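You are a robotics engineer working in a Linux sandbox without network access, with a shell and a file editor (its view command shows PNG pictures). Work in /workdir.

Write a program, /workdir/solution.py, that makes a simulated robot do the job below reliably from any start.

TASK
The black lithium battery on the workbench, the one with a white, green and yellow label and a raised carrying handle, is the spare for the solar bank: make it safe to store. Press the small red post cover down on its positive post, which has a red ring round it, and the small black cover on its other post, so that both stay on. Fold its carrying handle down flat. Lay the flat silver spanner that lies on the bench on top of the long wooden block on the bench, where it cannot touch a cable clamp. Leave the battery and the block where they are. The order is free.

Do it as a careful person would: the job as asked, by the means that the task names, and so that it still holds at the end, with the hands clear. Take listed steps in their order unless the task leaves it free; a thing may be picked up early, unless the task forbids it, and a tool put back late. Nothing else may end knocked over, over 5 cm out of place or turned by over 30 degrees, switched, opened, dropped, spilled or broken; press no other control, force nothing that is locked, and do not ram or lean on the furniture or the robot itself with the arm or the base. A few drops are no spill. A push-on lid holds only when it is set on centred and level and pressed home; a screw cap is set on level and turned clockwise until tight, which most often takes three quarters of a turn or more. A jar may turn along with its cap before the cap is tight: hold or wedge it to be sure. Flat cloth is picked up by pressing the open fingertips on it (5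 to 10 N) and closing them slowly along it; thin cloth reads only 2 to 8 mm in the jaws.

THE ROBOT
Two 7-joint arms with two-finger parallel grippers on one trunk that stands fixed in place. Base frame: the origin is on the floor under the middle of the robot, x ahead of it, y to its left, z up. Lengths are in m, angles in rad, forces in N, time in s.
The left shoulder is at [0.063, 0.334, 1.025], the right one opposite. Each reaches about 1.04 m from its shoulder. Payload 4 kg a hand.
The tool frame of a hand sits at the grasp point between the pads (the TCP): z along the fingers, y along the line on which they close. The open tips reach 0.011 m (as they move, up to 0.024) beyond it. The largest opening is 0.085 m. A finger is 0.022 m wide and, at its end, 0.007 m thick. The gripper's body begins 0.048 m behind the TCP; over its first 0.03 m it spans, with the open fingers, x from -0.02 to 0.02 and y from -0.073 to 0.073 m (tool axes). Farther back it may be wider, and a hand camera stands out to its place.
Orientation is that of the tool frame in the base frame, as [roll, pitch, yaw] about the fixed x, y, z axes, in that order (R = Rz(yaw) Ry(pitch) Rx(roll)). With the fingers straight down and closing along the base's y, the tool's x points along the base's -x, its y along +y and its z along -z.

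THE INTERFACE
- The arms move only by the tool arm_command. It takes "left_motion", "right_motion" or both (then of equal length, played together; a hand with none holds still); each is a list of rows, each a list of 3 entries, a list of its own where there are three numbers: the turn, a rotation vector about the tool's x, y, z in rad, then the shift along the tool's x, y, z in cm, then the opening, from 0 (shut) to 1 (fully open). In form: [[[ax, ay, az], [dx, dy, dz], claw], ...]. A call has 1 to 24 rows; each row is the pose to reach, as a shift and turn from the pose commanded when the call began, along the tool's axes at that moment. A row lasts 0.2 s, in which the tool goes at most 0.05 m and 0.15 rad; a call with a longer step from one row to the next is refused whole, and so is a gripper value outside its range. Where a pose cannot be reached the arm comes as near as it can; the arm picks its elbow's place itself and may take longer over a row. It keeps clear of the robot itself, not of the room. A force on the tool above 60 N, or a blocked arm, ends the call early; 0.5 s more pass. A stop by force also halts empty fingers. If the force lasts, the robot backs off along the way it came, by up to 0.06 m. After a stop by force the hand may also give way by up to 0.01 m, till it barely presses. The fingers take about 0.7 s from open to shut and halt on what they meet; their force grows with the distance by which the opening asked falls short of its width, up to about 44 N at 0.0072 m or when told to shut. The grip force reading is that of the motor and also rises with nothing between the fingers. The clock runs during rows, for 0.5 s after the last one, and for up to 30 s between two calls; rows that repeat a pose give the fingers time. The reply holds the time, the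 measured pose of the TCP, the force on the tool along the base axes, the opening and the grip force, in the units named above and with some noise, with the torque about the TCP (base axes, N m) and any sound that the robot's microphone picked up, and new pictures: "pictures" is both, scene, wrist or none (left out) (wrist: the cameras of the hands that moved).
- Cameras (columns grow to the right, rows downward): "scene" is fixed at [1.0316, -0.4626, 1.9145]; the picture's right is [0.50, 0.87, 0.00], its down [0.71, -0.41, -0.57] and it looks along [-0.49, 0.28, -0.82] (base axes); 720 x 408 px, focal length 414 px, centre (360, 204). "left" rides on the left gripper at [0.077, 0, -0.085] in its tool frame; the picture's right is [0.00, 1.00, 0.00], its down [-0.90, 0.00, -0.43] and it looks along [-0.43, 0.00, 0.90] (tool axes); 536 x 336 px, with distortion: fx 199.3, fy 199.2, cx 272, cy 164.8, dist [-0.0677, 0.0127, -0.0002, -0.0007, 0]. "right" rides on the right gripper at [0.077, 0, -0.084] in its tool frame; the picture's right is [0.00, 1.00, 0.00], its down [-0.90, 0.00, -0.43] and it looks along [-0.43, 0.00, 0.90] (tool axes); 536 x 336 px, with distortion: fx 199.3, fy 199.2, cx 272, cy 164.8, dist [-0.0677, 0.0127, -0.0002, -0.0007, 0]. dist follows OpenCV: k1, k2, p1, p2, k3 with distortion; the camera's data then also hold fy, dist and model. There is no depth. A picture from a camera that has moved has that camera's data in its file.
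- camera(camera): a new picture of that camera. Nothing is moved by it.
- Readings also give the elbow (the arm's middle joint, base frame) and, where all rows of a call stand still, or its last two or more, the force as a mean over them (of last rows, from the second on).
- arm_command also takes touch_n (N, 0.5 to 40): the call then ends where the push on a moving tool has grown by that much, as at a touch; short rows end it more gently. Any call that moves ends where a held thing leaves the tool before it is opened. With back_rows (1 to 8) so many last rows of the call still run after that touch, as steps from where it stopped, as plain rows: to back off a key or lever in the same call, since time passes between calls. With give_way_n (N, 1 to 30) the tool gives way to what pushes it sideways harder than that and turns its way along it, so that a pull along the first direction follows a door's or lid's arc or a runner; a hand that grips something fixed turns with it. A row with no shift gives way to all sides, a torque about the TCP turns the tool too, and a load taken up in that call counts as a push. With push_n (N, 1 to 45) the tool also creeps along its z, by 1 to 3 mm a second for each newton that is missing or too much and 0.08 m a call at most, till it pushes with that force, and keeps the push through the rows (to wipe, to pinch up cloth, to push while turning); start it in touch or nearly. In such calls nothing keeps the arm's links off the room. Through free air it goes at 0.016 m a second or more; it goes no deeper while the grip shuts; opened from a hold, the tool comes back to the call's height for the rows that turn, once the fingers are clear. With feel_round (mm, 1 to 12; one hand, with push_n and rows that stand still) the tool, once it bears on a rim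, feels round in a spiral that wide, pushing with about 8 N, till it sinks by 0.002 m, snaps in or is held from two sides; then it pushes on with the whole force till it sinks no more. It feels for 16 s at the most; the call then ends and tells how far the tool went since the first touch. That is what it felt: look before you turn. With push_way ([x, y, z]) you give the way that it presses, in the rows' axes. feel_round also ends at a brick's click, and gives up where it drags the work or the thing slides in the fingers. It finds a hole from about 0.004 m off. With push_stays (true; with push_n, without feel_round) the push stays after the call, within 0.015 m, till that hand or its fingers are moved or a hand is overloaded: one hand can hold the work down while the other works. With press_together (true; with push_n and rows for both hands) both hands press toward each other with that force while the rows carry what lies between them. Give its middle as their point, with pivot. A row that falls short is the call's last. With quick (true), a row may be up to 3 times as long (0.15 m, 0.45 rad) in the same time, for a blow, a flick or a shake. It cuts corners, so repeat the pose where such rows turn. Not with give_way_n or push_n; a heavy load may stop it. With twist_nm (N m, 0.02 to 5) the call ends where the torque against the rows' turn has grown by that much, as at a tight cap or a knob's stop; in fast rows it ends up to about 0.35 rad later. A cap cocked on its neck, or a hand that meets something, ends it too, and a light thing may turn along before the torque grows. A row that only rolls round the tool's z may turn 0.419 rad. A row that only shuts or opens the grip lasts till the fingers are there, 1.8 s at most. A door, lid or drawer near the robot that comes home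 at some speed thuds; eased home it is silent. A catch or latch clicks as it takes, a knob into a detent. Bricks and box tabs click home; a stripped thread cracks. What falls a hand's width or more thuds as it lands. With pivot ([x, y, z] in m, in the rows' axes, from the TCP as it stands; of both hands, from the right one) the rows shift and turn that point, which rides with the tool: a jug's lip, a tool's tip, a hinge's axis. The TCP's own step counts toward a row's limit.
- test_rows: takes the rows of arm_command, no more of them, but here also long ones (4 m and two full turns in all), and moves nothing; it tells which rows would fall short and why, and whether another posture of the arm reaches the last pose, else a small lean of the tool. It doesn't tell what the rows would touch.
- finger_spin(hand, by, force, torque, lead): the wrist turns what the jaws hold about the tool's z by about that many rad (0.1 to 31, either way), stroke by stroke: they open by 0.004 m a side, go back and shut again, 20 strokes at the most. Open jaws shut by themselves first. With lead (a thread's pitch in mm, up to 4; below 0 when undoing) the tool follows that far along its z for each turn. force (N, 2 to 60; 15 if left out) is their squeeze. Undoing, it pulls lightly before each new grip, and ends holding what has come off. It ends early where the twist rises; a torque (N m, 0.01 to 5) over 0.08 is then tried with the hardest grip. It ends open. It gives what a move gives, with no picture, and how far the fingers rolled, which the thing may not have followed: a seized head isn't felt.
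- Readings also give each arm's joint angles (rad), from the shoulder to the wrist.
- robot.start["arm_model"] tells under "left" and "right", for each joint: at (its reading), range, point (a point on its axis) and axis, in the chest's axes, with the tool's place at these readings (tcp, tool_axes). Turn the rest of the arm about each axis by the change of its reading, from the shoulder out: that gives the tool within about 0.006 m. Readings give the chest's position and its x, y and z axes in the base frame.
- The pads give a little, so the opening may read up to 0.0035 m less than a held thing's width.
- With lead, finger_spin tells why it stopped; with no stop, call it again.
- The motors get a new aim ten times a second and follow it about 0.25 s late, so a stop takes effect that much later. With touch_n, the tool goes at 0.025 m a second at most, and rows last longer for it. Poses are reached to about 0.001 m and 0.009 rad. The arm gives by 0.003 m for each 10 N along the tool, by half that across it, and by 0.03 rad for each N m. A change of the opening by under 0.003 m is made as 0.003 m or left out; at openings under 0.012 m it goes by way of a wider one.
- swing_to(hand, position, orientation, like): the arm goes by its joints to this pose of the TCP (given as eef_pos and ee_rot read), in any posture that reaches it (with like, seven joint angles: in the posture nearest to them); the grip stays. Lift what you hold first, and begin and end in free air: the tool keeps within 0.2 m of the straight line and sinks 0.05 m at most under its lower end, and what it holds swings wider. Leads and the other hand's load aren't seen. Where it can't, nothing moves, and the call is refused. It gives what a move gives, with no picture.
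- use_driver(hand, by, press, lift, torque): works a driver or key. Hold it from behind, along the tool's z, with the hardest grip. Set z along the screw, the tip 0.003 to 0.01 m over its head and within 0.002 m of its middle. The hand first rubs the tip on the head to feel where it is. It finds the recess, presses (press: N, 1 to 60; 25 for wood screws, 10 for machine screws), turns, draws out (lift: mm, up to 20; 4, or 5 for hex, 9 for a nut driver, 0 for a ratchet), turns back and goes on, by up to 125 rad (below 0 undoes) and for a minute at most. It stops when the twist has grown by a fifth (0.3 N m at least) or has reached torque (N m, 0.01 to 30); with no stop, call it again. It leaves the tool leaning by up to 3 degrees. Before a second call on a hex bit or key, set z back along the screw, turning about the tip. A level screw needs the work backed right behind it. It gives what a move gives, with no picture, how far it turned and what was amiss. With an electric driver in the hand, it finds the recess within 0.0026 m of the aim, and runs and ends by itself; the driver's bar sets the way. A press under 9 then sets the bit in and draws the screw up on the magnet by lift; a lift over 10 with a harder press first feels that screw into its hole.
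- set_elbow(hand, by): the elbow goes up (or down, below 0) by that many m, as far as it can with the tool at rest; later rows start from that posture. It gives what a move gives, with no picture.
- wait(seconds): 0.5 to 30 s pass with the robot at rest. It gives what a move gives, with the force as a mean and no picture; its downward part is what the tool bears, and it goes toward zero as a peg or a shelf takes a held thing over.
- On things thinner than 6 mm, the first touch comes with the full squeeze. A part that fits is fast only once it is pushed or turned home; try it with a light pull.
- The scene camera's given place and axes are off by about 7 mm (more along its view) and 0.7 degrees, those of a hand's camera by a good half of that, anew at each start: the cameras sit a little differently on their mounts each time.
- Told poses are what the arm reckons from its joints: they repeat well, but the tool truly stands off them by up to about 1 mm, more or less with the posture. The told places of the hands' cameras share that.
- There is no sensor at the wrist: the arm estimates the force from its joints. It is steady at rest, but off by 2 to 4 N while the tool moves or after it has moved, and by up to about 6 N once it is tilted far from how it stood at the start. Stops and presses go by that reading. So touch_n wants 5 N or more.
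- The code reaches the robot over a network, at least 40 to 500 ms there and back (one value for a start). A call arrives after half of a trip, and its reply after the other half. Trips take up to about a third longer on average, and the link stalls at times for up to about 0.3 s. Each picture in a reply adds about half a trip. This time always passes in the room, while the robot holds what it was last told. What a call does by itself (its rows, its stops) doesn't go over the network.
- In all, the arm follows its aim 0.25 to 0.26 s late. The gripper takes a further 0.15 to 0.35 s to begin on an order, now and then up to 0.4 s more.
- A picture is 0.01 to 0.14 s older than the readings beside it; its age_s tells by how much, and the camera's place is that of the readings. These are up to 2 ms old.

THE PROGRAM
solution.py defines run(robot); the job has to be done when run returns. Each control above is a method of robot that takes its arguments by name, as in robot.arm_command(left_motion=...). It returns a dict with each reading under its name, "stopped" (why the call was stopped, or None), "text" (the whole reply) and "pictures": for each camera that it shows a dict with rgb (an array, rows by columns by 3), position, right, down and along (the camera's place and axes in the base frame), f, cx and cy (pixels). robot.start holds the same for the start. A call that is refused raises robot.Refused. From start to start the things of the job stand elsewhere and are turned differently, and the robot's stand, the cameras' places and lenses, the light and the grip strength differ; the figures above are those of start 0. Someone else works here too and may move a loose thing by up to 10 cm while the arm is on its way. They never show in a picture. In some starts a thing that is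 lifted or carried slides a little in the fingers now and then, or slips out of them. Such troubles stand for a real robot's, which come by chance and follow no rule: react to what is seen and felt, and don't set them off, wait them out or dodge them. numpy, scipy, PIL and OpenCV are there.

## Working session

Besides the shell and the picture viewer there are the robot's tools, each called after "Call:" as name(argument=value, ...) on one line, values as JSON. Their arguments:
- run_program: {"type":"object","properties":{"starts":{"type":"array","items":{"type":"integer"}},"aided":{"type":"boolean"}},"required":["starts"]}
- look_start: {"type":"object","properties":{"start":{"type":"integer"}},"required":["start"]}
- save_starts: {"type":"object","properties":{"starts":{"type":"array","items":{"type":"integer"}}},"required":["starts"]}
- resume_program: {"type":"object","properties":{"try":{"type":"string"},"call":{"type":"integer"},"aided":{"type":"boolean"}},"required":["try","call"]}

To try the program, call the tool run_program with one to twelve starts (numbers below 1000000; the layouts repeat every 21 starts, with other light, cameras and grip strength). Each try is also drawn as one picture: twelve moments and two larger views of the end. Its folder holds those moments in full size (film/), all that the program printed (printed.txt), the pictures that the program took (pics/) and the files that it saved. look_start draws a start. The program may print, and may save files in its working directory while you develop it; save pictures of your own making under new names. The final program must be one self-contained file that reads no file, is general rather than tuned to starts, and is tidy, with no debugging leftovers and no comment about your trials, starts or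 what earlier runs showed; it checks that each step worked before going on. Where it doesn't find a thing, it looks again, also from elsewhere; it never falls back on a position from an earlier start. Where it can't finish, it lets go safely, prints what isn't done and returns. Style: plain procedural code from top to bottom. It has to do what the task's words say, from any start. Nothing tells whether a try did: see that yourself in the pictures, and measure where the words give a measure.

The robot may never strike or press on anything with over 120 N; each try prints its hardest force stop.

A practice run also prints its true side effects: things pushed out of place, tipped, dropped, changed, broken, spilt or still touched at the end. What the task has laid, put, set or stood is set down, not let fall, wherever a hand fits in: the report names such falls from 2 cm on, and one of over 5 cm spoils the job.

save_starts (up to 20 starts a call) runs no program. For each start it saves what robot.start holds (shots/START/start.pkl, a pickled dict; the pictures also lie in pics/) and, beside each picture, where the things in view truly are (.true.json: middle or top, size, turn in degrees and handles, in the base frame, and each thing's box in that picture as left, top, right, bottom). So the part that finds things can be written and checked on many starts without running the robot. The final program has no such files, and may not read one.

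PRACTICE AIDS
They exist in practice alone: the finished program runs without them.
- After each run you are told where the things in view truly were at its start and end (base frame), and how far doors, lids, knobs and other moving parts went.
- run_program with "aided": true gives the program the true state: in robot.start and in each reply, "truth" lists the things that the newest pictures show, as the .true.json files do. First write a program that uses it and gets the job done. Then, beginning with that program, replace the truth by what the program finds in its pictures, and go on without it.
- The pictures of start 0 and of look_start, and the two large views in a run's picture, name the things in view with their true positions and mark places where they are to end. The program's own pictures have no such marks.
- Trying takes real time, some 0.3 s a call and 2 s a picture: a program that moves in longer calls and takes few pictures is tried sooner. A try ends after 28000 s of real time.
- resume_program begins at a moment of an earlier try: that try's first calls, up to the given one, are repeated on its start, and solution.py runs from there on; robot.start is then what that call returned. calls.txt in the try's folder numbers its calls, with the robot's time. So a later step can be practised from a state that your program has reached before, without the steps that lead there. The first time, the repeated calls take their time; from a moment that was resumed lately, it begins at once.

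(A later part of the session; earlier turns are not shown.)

View /tmp/m0.png

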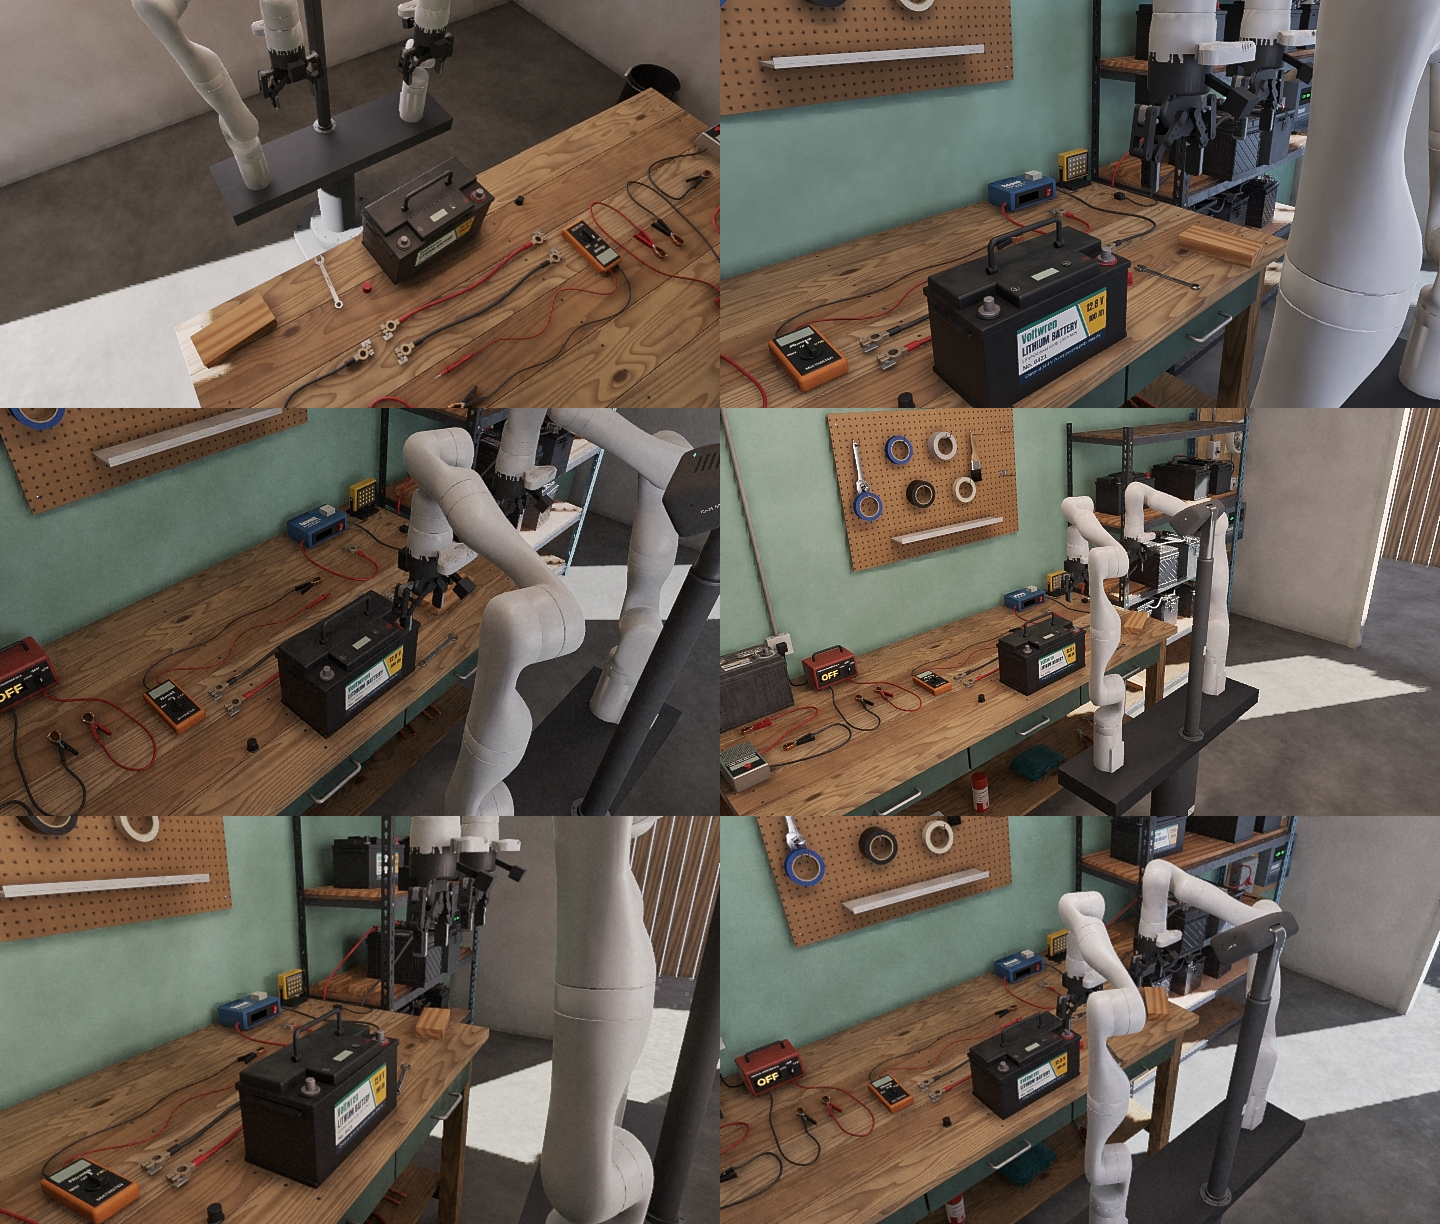

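View /tmp/m1.png

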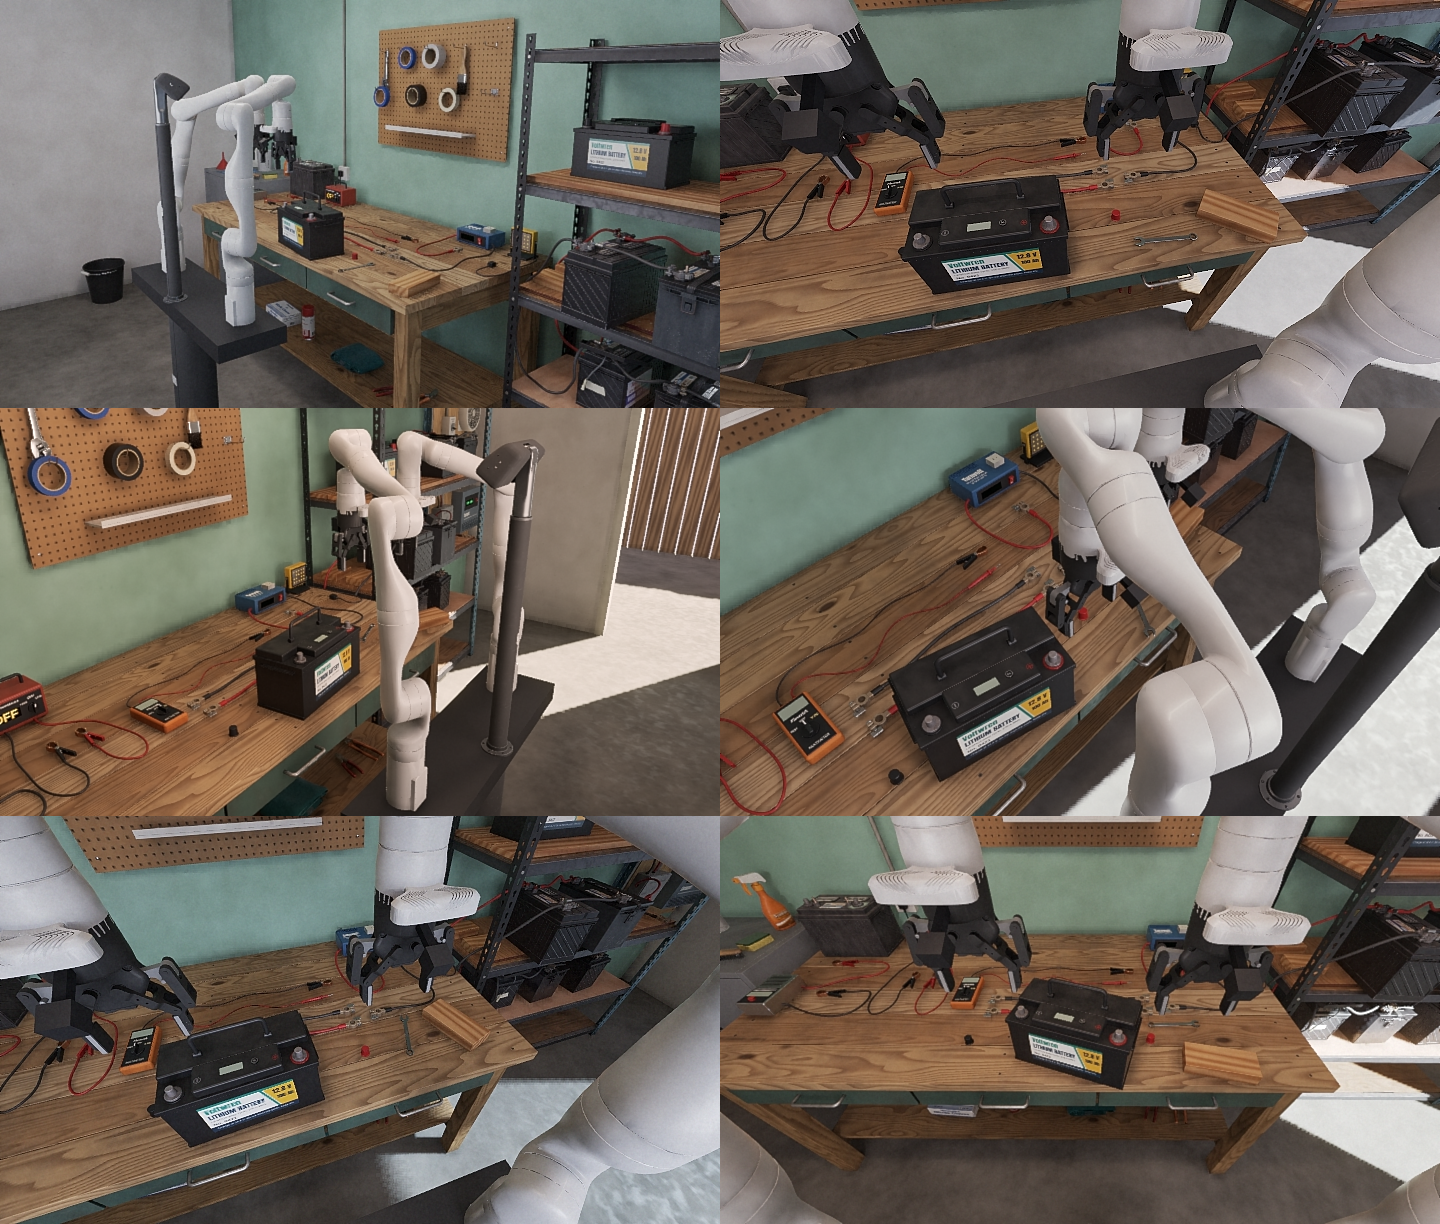

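View /tmp/m2.png

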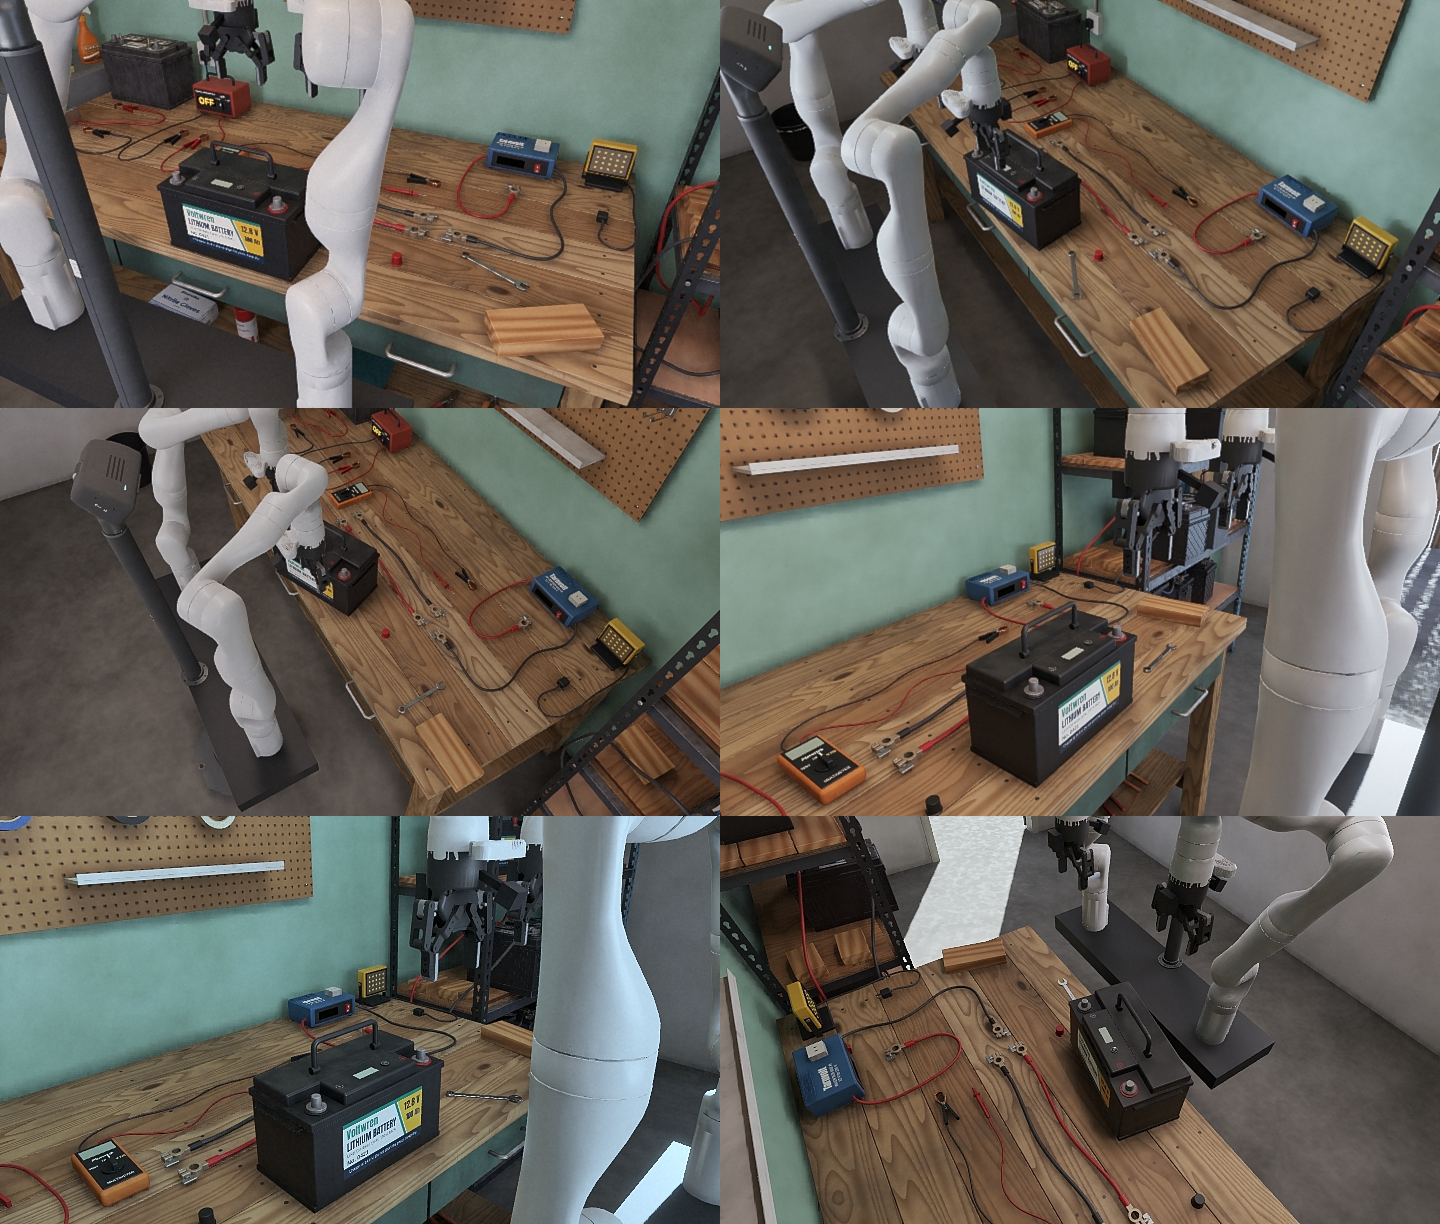

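View /tmp/m3.png

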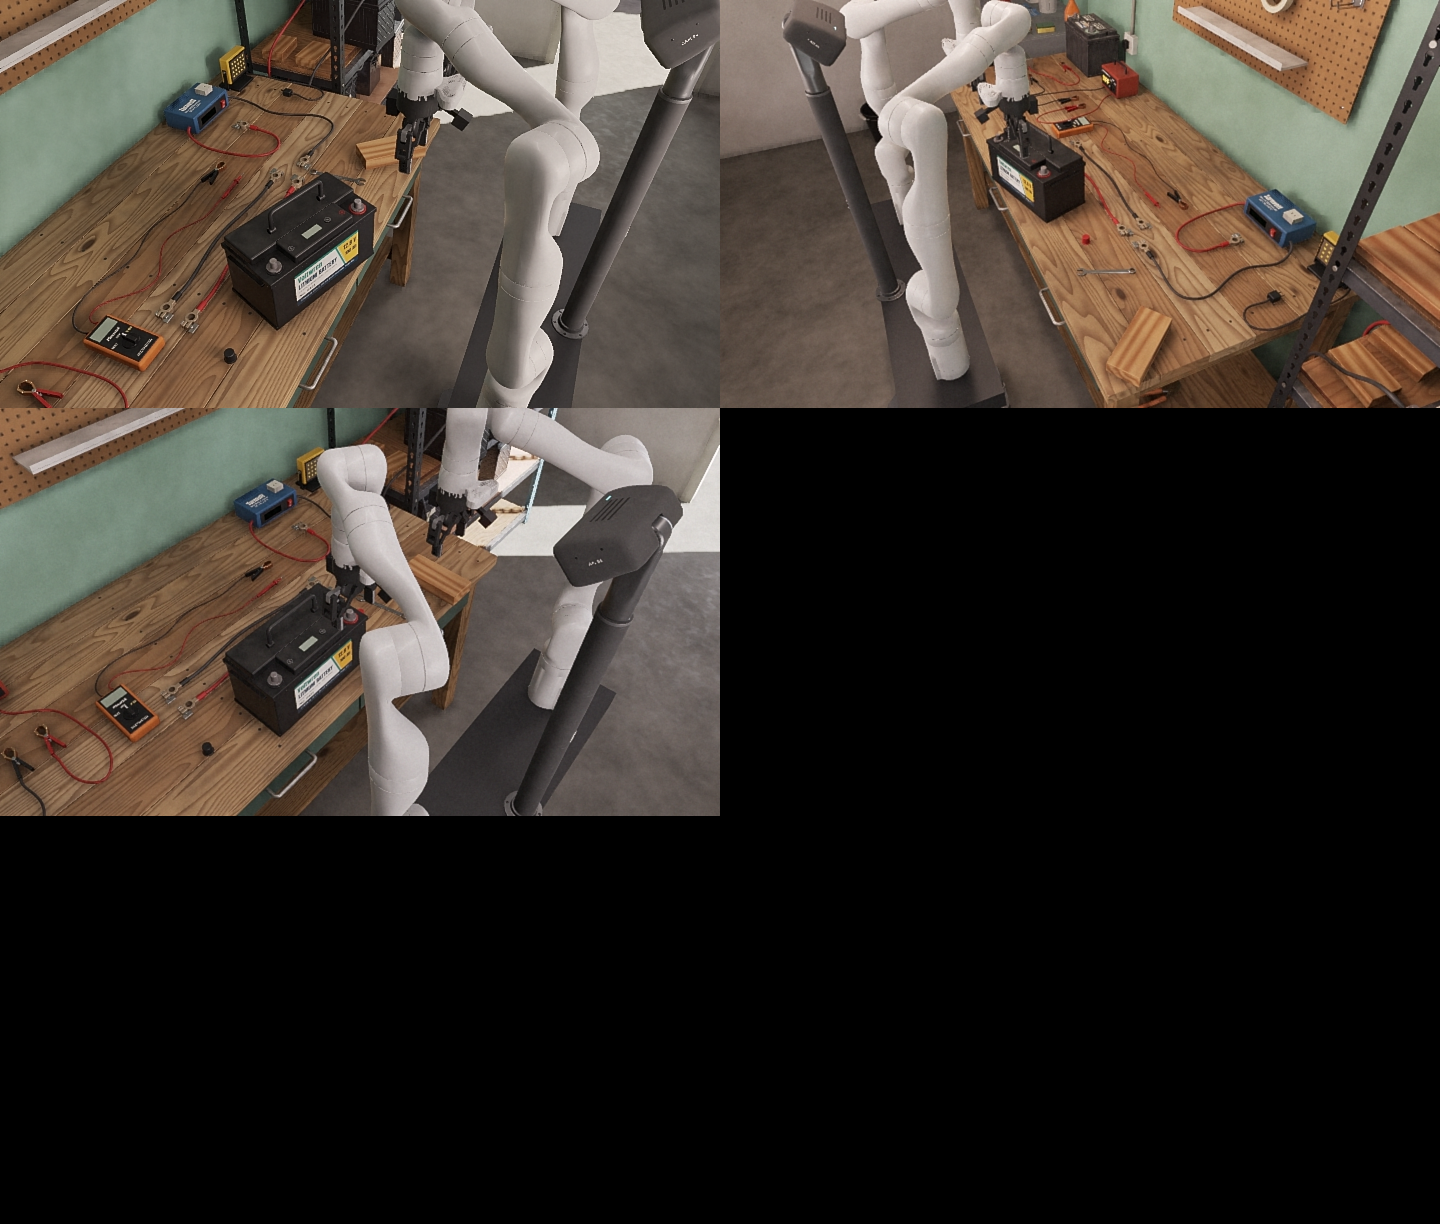

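```bash
cd /workdir; python3 -c "
import cv2,numpy as np
rows=[]
for s in (1,7,12,17):
    rows.append(np.hstack([cv2.imread(f'/workdir/shots/{s}/pics/000_{c}.png') for c in ('right','left')]))
cv2.imwrite('/tmp/m.png',np.vstack(rows))
import pickle
for s in range(21):
    d=pickle.load(open(f'shots/{s}/start.pkl','rb'))
    for c in ('left','right'):
        p=d['pictures'][c]; print(s,c,p['rgb'].shape,p['f'],p.get('fy'),p['cx'],p['cy'],p.get('dist'),p.get('model'),np.round(p['position']-d[c+'_eef_pos'],4),p['along'],d[c+'_ee_rot'])
"; cat shots/8/pics/000_right.true.json
```

```text
0 left (336, 536, 3) 199.3 199.2 272.0 164.8 [-0.0677  0.0127 -0.0002 -0.0007  0.    ] radial [-0.0775 -0.0005  0.0858] [ 4.318e-01 -4.000e-04 -9.019e-01] [-3.141, 0.0, 3.142]
0 right (336, 536, 3) 199.3 199.2 272.0 164.8 [-0.0677  0.0127 -0.0002 -0.0007  0.    ] radial [-0.0773 -0.0009  0.0852] [ 4.309e-01 -1.000e-04 -9.024e-01] [3.141, 0.0, -3.142]
1 left (336, 536, 3) 199.3 199.2 272.0 164.8 [-0.0677  0.0127 -0.0002 -0.0007  0.    ] radial [-0.0774 -0.0002  0.0854] [ 4.298e-01  2.000e-04 -9.029e-01] [3.142, 0.0, -3.141]
1 right (336, 536, 3) 199.3 199.2 272.0 164.8 [-0.0677  0.0127 -0.0002 -0.0007  0.    ] radial [-0.0774 -0.0006  0.0852] [ 4.303e-01 -3.000e-04 -9.027e-01] [-3.142, 0.0, -3.142]
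2 left (336, 536, 3) 199.3 199.2 272.0 164.8 [-0.0677  0.0127 -0.0002 -0.0007  0.    ] radial [-0.0776 -0.0004  0.0858] [ 0.43   -0.0011 -0.9029] [-3.141, 0.0, 3.142]
2 right (336, 536, 3) 199.3 199.2 272.0 164.8 [-0.0677  0.0127 -0.0002 -0.0007  0.    ] radial [-0.0771 -0.0004  0.0851] [ 0.4308 -0.0011 -0.9024] [3.14, 0.002, 3.138]
3 left (336, 536, 3) 199.3 199.2 272.0 164.8 [-0.0677  0.0127 -0.0002 -0.0007  0.    ] radial [-0.0772  0.0004  0.0853] [ 0.4302  0.0017 -0.9027] [3.142, 0.0, -3.142]
3 right (336, 536, 3) 199.3 199.2 272.0 164.8 [-0.0677  0.0127 -0.0002 -0.0007  0.    ] radial [-0.0775  0.0003  0.0851] [ 0.4319  0.0011 -0.9019] [3.141, 0.002, -3.141]
4 left (336, 536, 3) 199.3 199.2 272.0 164.8 [-0.0677  0.0127 -0.0002 -0.0007  0.    ] radial [-0.0773 -0.0008  0.0854] [ 4.306e-01 -1.000e-04 -9.026e-01] [3.142, 0.002, -3.142]
4 right (336, 536, 3) 199.3 199.2 272.0 164.8 [-0.0677  0.0127 -0.0002 -0.0007  0.    ] radial [-0.0738 -0.0006  0.0792] [ 4.289e-01 -6.000e-04 -9.033e-01] [-3.142, 0.0, 3.141]
5 left (336, 536, 3) 199.3 199.2 272.0 164.8 [-0.0677  0.0127 -0.0002 -0.0007  0.    ] radial [-0.0763 -0.0002  0.0856] [ 4.320e-01 -8.000e-04 -9.018e-01] [3.14, 0.004, -3.141]
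5 right (336, 536, 3) 199.3 199.2 272.0 164.8 [-0.0677  0.0127 -0.0002 -0.0007  0.    ] radial [-0.076  -0.0001  0.0856] [ 4.291e-01 -6.000e-04 -9.033e-01] [3.142, 0.0, -3.14]
6 left (336, 536, 3) 199.3 199.2 272.0 164.8 [-0.0677  0.0127 -0.0002 -0.0007  0.    ] radial [-0.0766  0.0007  0.0857] [ 4.307e-01 -1.000e-04 -9.025e-01] [-3.141, 0.0, 3.141]
6 right (336, 536, 3) 199.3 199.2 272.0 164.8 [-0.0677  0.0127 -0.0002 -0.0007  0.    ] radial [-0.0768  0.0005  0.0851] [ 4.301e-01 -4.000e-04 -9.028e-01] [3.141, 0.0, 3.14]
7 left (336, 536, 3) 199.3 199.2 272.0 164.8 [-0.0677  0.0127 -0.0002 -0.0007  0.    ] radial [-0.0772  0.0003  0.0855] [ 4.297e-01  4.000e-04 -9.030e-01] [3.141, 0.0, 3.141]
7 right (336, 536, 3) 199.3 199.2 272.0 164.8 [-0.0677  0.0127 -0.0002 -0.0007  0.    ] radial [-0.0775  0.      0.0847] [ 0.4301  0.0014 -0.9027] [-3.142, 0.0, -3.14]
8 left (336, 536, 3) 199.3 199.2 272.0 164.8 [-0.0677  0.0127 -0.0002 -0.0007  0.    ] radial [-0.0774 -0.0004  0.0857] [ 0.4317 -0.001  -0.902 ] [-3.14, 0.002, 3.141]
8 right (336, 536, 3) 199.3 199.2 272.0 164.8 [-0.0677  0.0127 -0.0002 -0.0007  0.    ] radial [-0.0773 -0.0008  0.0851] [ 4.325e-01 -8.000e-04 -9.017e-01] [-3.14, 0.002, 3.142]
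9 left (336, 536, 3) 199.3 199.2 272.0 164.8 [-0.0677  0.0127 -0.0002 -0.0007  0.    ] radial [-0.0761  0.0004  0.0854] [ 0.4312  0.0016 -0.9022] [3.141, 0.002, -3.141]
9 right (336, 536, 3) 199.3 199.2 272.0 164.8 [-0.0677  0.0127 -0.0002 -0.0007  0.    ] radial [-0.0765  0.0006  0.0852] [ 0.4321  0.0033 -0.9018] [3.138, 0.002, 3.14]
10 left (336, 536, 3) 199.3 199.2 272.0 164.8 [-0.0677  0.0127 -0.0002 -0.0007  0.    ] radial [-0.0772 -0.0004  0.0853] [ 0.4271  0.0018 -0.9041] [3.14, -0.003, -3.14]
10 right (336, 536, 3) 199.3 199.2 272.0 164.8 [-0.0677  0.0127 -0.0002 -0.0007  0.    ] radial [-0.0773 -0.0001  0.0851] [ 0.4303 -0.     -0.9027] [3.141, 0.0, 3.141]
11 left (336, 536, 3) 199.3 199.2 272.0 164.8 [-0.0677  0.0127 -0.0002 -0.0007  0.    ] radial [-0.0772  0.0008  0.0858] [ 0.4295 -0.0028 -0.9031] [-3.14, 0.0, 3.14]
11 right (336, 536, 3) 199.3 199.2 272.0 164.8 [-0.0677  0.0127 -0.0002 -0.0007  0.    ] radial [-0.0774  0.0005  0.0857] [ 0.4288 -0.0012 -0.9034] [3.142, 0.0, 3.14]
12 left (336, 536, 3) 199.3 199.2 272.0 164.8 [-0.0677  0.0127 -0.0002 -0.0007  0.    ] radial [-0.0767 -0.0008  0.0857] [ 0.4282 -0.     -0.9037] [3.14, -0.002, 3.14]
12 right (336, 536, 3) 199.3 199.2 272.0 164.8 [-0.0677  0.0127 -0.0002 -0.0007  0.    ] radial [-0.0765 -0.0009  0.0852] [ 4.297e-01 -8.000e-04 -9.029e-01] [-3.142, 0.0, -3.141]
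13 left (336, 536, 3) 199.3 199.2 272.0 164.8 [-0.0677  0.0127 -0.0002 -0.0007  0.    ] radial [-0.0773 -0.0004  0.0857] [ 4.299e-01  2.000e-04 -9.029e-01] [-3.141, 0.0, 3.14]
13 right (336, 536, 3) 199.3 199.2 272.0 164.8 [-0.0677  0.0127 -0.0002 -0.0007  0.    ] radial [-0.0768 -0.0007  0.0855] [ 4.298e-01  4.000e-04 -9.030e-01] [3.141, 0.0, -3.141]
14 left (336, 536, 3) 199.3 199.2 272.0 164.8 [-0.0677  0.0127 -0.0002 -0.0007  0.    ] radial [-0.0761 -0.0002  0.0854] [ 0.4302 -0.0013 -0.9027] [-3.14, 0.0, 3.14]
14 right (336, 536, 3) 199.3 199.2 272.0 164.8 [-0.0677  0.0127 -0.0002 -0.0007  0.    ] radial [-0.0763  0.0001  0.0854] [ 4.300e-01 -6.000e-04 -9.028e-01] [-3.141, 0.0, -3.142]
15 left (336, 536, 3) 199.3 199.2 272.0 164.8 [-0.0677  0.0127 -0.0002 -0.0007  0.    ] radial [-0.0773  0.0002  0.0857] [ 4.297e-01 -9.000e-04 -9.029e-01] [-3.142, 0.0, -3.141]
15 right (336, 536, 3) 199.3 199.2 272.0 164.8 [-0.0677  0.0127 -0.0002 -0.0007  0.    ] radial [-0.0773 -0.0002  0.0854] [ 4.295e-01 -8.000e-04 -9.031e-01] [3.141, 0.0, -3.141]
16 left (336, 536, 3) 199.3 199.2 272.0 164.8 [-0.0677  0.0127 -0.0002 -0.0007  0.    ] radial [-0.0777  0.      0.0856] [ 4.304e-01  2.000e-04 -9.026e-01] [-3.141, 0.0, -3.142]
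16 right (336, 536, 3) 199.3 199.2 272.0 164.8 [-0.0677  0.0127 -0.0002 -0.0007  0.    ] radial [-0.0772 -0.0003  0.0853] [ 4.298e-01  7.000e-04 -9.030e-01] [3.141, 0.0, -3.142]
17 left (336, 536, 3) 199.3 199.2 272.0 164.8 [-0.0677  0.0127 -0.0002 -0.0007  0.    ] radial [-0.0763 -0.0004  0.0855] [ 0.4286  0.0034 -0.9036] [3.138, -0.002, -3.14]
17 right (336, 536, 3) 199.3 199.2 272.0 164.8 [-0.0677  0.0127 -0.0002 -0.0007  0.    ] radial [-0.0765  0.0004  0.0852] [ 0.4308 -0.001  -0.9025] [3.141, 0.0, 3.14]
18 left (336, 536, 3) 199.3 199.2 272.0 164.8 [-0.0677  0.0127 -0.0002 -0.0007  0.    ] radial [-0.0765 -0.0007  0.0857] [ 4.288e-01  8.000e-04 -9.034e-01] [3.14, -0.002, 3.14]
18 right (336, 536, 3) 199.3 199.2 272.0 164.8 [-0.0677  0.0127 -0.0002 -0.0007  0.    ] radial [-0.0765 -0.0006  0.0851] [ 0.4313  0.0015 -0.9023] [-3.141, 0.002, 3.141]
19 left (336, 536, 3) 199.3 199.2 272.0 164.8 [-0.0677  0.0127 -0.0002 -0.0007  0.    ] radial [-0.0776  0.      0.0855] [ 4.306e-01  7.000e-04 -9.026e-01] [-3.141, 0.0, -3.141]
19 right (336, 536, 3) 199.3 199.2 272.0 164.8 [-0.0677  0.0127 -0.0002 -0.0007  0.    ] radial [-0.0775 -0.0007  0.0852] [ 0.4322  0.003  -0.9018] [3.14, 0.002, -3.14]
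20 left (336, 536, 3) 199.3 199.2 272.0 164.8 [-0.0677  0.0127 -0.0002 -0.0007  0.    ] radial [-0.0769 -0.0006  0.0857] [ 0.4307  0.     -0.9025] [3.141, 0.0, -3.141]
20 right (336, 536, 3) 199.3 199.2 272.0 164.8 [-0.0677  0.0127 -0.0002 -0.0007  0.    ] radial [-0.0772 -0.0007  0.0847] [ 0.432  -0.0015 -0.9019] [-3.142, 0.002, 3.142]
{"time_s": 0.0, "things": [{"name": "lithium battery", "centre": [0.507, 0.137, 0.917], "size": [0.174, 0.342, 0.194], "yaw": -176.0, "tilt": 0, "foot_top_z": [0.82, 1.013], "box": [317, 134, 500, 242]}, {"name": "handle of battery zero four two one", "centre": [0.519, 0.138, 1.056], "handles": [[0.519, 0.138, 1.068]], "moves": "turns", "axis": [0.08, -1.0, 0.0], "pivot": [0.519, 0.138, 1.016], "now": 90.0, "shut_open": [0.0, 92.0], "box": [377, 208, 477, 241]}, {"name": "spanner", "centre": [0.591, -0.311, 0.823], "size": [0.173, 0.029, 0.007], "yaw": 108.0, "tilt": 0, "foot_top_z": [0.82, 0.827], "box": [195, 180, 249, 198]}, {"name": "long wood block", "centre": [0.454, -0.507, 0.839], "size": [0.2, 0.089, 0.038], "yaw": 67.0, "tilt": 0, "foot_top_z": [0.82, 0.858], "box": [99, 120, 184, 180]}, {"name": "gauge button of battery zero four two one", "centre": [0.46, 0.097, 1.012], "handles": [[0.46, 0.097, 1.013]], "moves": "slides", "axis": [0.0, 0.0, -1.0], "now": -0.0, "shut_open": [0.0, 0.002], "box": [402, 184, 411, 192]}, {"name": "red post cover", "centre": [0.54, -0.12, 0.832], "size": [0.026, 0.026, 0.024], "yaw": -90.0, "tilt": 0, "foot_top_z": [0.82, 0.844], "box": [280, 172, 290, 184]}]}
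```

View /tmp/m.png

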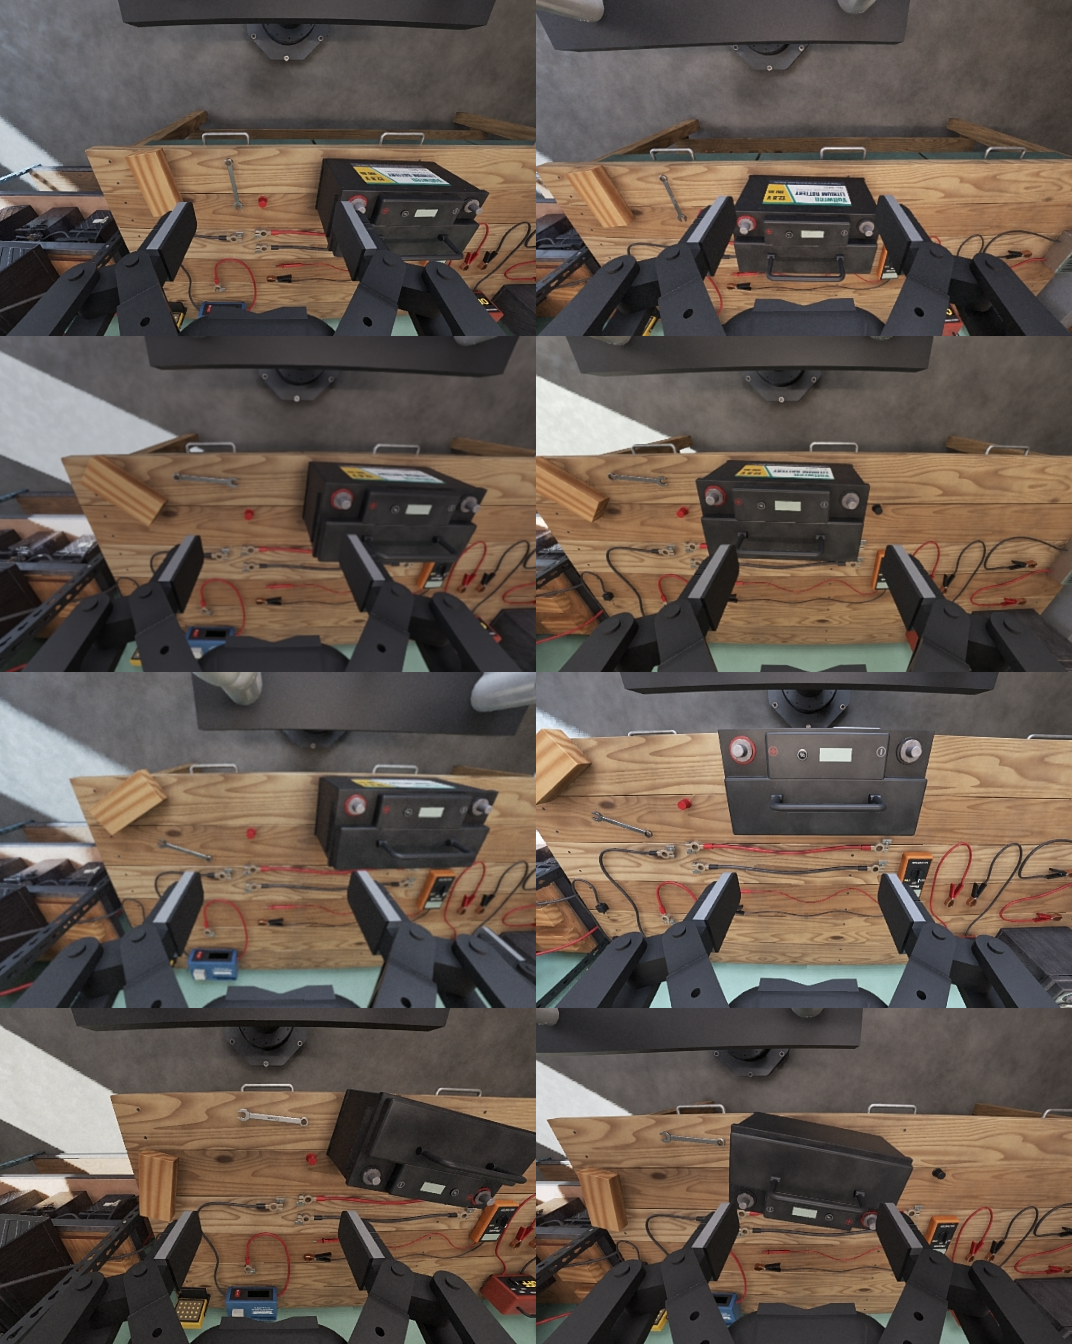

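```bash
mkdir -p /workdir/dev; cd /workdir; cat > dev/base.py <<'EOF'
import pickle
import cv2
import numpy as np
from scipy.spatial.transform import Rotation as Rot

S = {}
LOG = []

def note(r):
    S["r"] = r
    return r

def pose(h):
    r = S["r"]
    return np.array(r[h + "_eef_pos"], float), Rot.from_euler("xyz", r[h + "_ee_rot"]).as_matrix()

def down(yaw=0.0, pitch=0.0):
    return Rot.from_euler("z", yaw).as_matrix() @ Rot.from_euler("y", pitch).as_matrix() @ np.diag([-1.0, 1.0, -1.0])

def rows_to(h, p, R, claw, step=0.045, turn=0.13, n=None):
    p0, R0 = pose(h)
    d = R0.T @ (np.asarray(p) - p0)
    w = Rot.from_matrix(R0.T @ R).as_rotvec()
    if n is None:
        n = max(1, int(np.ceil(max(np.linalg.norm(d) / step, np.linalg.norm(w) / turn))))
    return [[(w * k / n).tolist(), (d * 100 * k / n).tolist(), claw] for k in range(1, n + 1)]

def move(robot, h, p, R, claw=1.0, step=0.045, **kw):
    while True:
        rows = rows_to(h, p, R, claw, step)
        r = note(robot.arm_command(**{h + "_motion": rows[:24]}, **kw))
        if len(rows) <= 24 or r["stopped"]:
            break
    q, Q = pose(h)
    print(h, "move", np.round(p, 4), "err", np.round((q - p) * 1000, 1), "rot", np.round(Rot.from_matrix(Q @ R.T).as_rotvec(), 3), r["stopped"], r[h + "_ft_force"], r[h + "_opening"], r[h + "_joint angles"])
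    return r

def snap(robot, h, tag):
    r = note(robot.camera(camera=h))
    LOG.append(dict(tag=tag, hand=h, r={k: v for k, v in r.items()}))
    return r

def save():
    pickle.dump(LOG, open("log.pkl", "wb"))
EOF
cat dev/base.py > solution.py; cat >> solution.py <<'EOF'

def run(robot):
    note(robot.start)
    print(robot.start.get("truth"))
    move(robot, "left", [0.50, 0.40, 1.25], down())
    r = snap(robot, "left", "L0"); print(r["text"]); print(r.keys())
    move(robot, "right", [0.55, -0.25, 1.25], down())
    snap(robot, "right", "R0")
    T = {t["name"]: t for t in robot.start["truth"]} if isinstance(robot.start["truth"], list) else None
    move(robot, "right", [0.54, -0.12, 1.05], down())
    snap(robot, "right", "R1")
    move(robot, "right", [0.54, -0.12, 0.90], down())
    snap(robot, "right", "R2")
    move(robot, "right", [0.54, -0.12, 0.86], down())
    snap(robot, "right", "R3")
    move(robot, "right", [0.54, -0.12, 0.836], down())
    snap(robot, "right", "R4")
    move(robot, "right", [0.54, -0.12, 0.836], down(), 0.0)
    r = snap(robot, "right", "R5"); print(r["text"])
    move(robot, "right", [0.54, -0.12, 1.12], down(), 0.0)
    r = snap(robot, "right", "R6"); print(r["text"])
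    move(robot, "right", [0.46, 0.0, 1.07], down(), 0.0)
    r = snap(robot, "right", "R7"); print(r["text"])
    move(robot, "left", [0.47, 0.30, 1.10], down())
    snap(robot, "left", "L1")
    move(robot, "left", [0.47, 0.28, 1.05], down())
    snap(robot, "left", "L2")
    snap(robot, "scene", "S")
    save()
EOF
```

```text
(no output)
```

Call:
run_program(starts=[8], aided=true)

```text
start 8: the program crashed; ended at 3 s after 2 calls; force stops 0; side effects: none; picture: runs/003_start8/film.png
truly, at the start (base frame, m): lithium battery middle [0.507, 0.137, 0.917], turned -176.0 degrees; handle of battery zero four two one middle [0.519, 0.138, 1.056], turned to 90.0 degrees (shut 0.0, open 92.0); spanner middle [0.591, -0.311, 0.823], turned 108.0 degrees; long wood block middle [0.454, -0.507, 0.839], turned 67.0 degrees; gauge button of battery zero four two one middle [0.46, 0.097, 1.012], slid to -0.0 (shut 0.0, open 0.002); red post cover middle [0.54, -0.12, 0.832], turned -90.0 degrees
truly, at the end (base frame, m): lithium battery middle [0.507, 0.137, 0.917], turned -176.0 degrees; handle of battery zero four two one middle [0.519, 0.138, 1.056], turned to 90.0 degrees (shut 0.0, open 92.0); spanner middle [0.591, -0.311, 0.823], turned 108.0 degrees; long wood block middle [0.454, -0.507, 0.839], turned 67.0 degrees; gauge button of battery zero four two one middle [0.46, 0.097, 1.012], slid to -0.0 (shut 0.0, open 0.002); black post cover middle [0.53, 0.45, 0.832], turned -90.0 degrees; red post cover middle [0.54, -0.12, 0.832], turned -90.0 degrees
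truly, parts that move: handle of battery zero four two one turns from 0 (shut) to 92 (open) degrees: 90 at the start, 90 to 90 on the way, 90 at the end; gauge button of battery zero four two one slides from 0 (shut) to 2 (open) mm: -0 at the start, -0 to -0 on the way, -0 at the end
[{'name': 'lithium battery', 'centre': [0.507, 0.137, 0.917], 'size': [0.174, 0.342, 0.194], 'yaw': -176.0, 'tilt': 0, 'foot_top_z': [0.82, 1.013]}, {'name': 'handle of battery zero four two one', 'centre': [0.519, 0.138, 1.056], 'handles': [[0.519, 0.138, 1.068]], 'moves': 'turns', 'axis': [0.08, -1.0, 0.0], 'pivot': [0.519, 0.138, 1.016], 'now': 90.0, 'shut_open': [0.0, 92.0]}, {'name': 'spanner', 'centre': [0.591, -0.311, 0.823], 'size': [0.173, 0.029, 0.007], 'yaw': 108.0, 'tilt': 0, 'foot_top_z': [0.82, 0.827]}, {'name': 'long wood block', 'centre': [0.454, -0.507, 0.839], 'size': [0.2, 0.089, 0.038], 'yaw': 67.0, 'tilt': 0, 'foot_top_z': [0.82, 0.858]}, {'name': 'gauge button of battery zero four two one', 'centre': [0.46, 0.097, 1.012], 'handles': [[0.46, 0.097, 1.013]], 'moves': 'slides', 'axis': [0.0, 0.0, -1.0], 'now': -0.0, 'shut_open': [0.0, 0.002]}, {'name': 'red post cover', 'centre': [0.54, -0.12, 0.832], 'size': [0.026, 0.026, 0.024], 'yaw': -90.0, 'tilt': 0, 'foot_top_z': [0.82, 0.844]}]
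left move [0.5  0.4  1.25] err [-11.6 -19.3  -1.3] rot [-0.002 -0.007  0.002] None [0.6, 1.2, 0.0] 0.0853 [-0.44, 0.424, -0.71, 0.735, 0.309, 2.049, 3.063]
taken
dict_keys(['stopped', 'text', 'taken', 'truth', 'pictures'])
Traceback (most recent call last):
  File "solution.py", line 51, in run
    move(robot, "right", [0.55, -0.25, 1.25], down())
    ~~~~^^^^^^^^^^^^^^^^^^^^^^^^^^^^^^^^^^^^^^^^^^^^^
  File "solution.py", line 30, in move
    rows = rows_to(h, p, R, claw, step)
  File "solution.py", line 21, in rows_to
    p0, R0 = pose(h)
             ~~~~^^^
  File "solution.py", line 15, in pose
    return np.array(r[h + "_eef_pos"], float), Rot.from_euler("xyz", r[h + "_ee_rot"]).as_matrix()
                    ~^^^^^^^^^^^^^^^^
KeyError: 'right_eef_pos'
```

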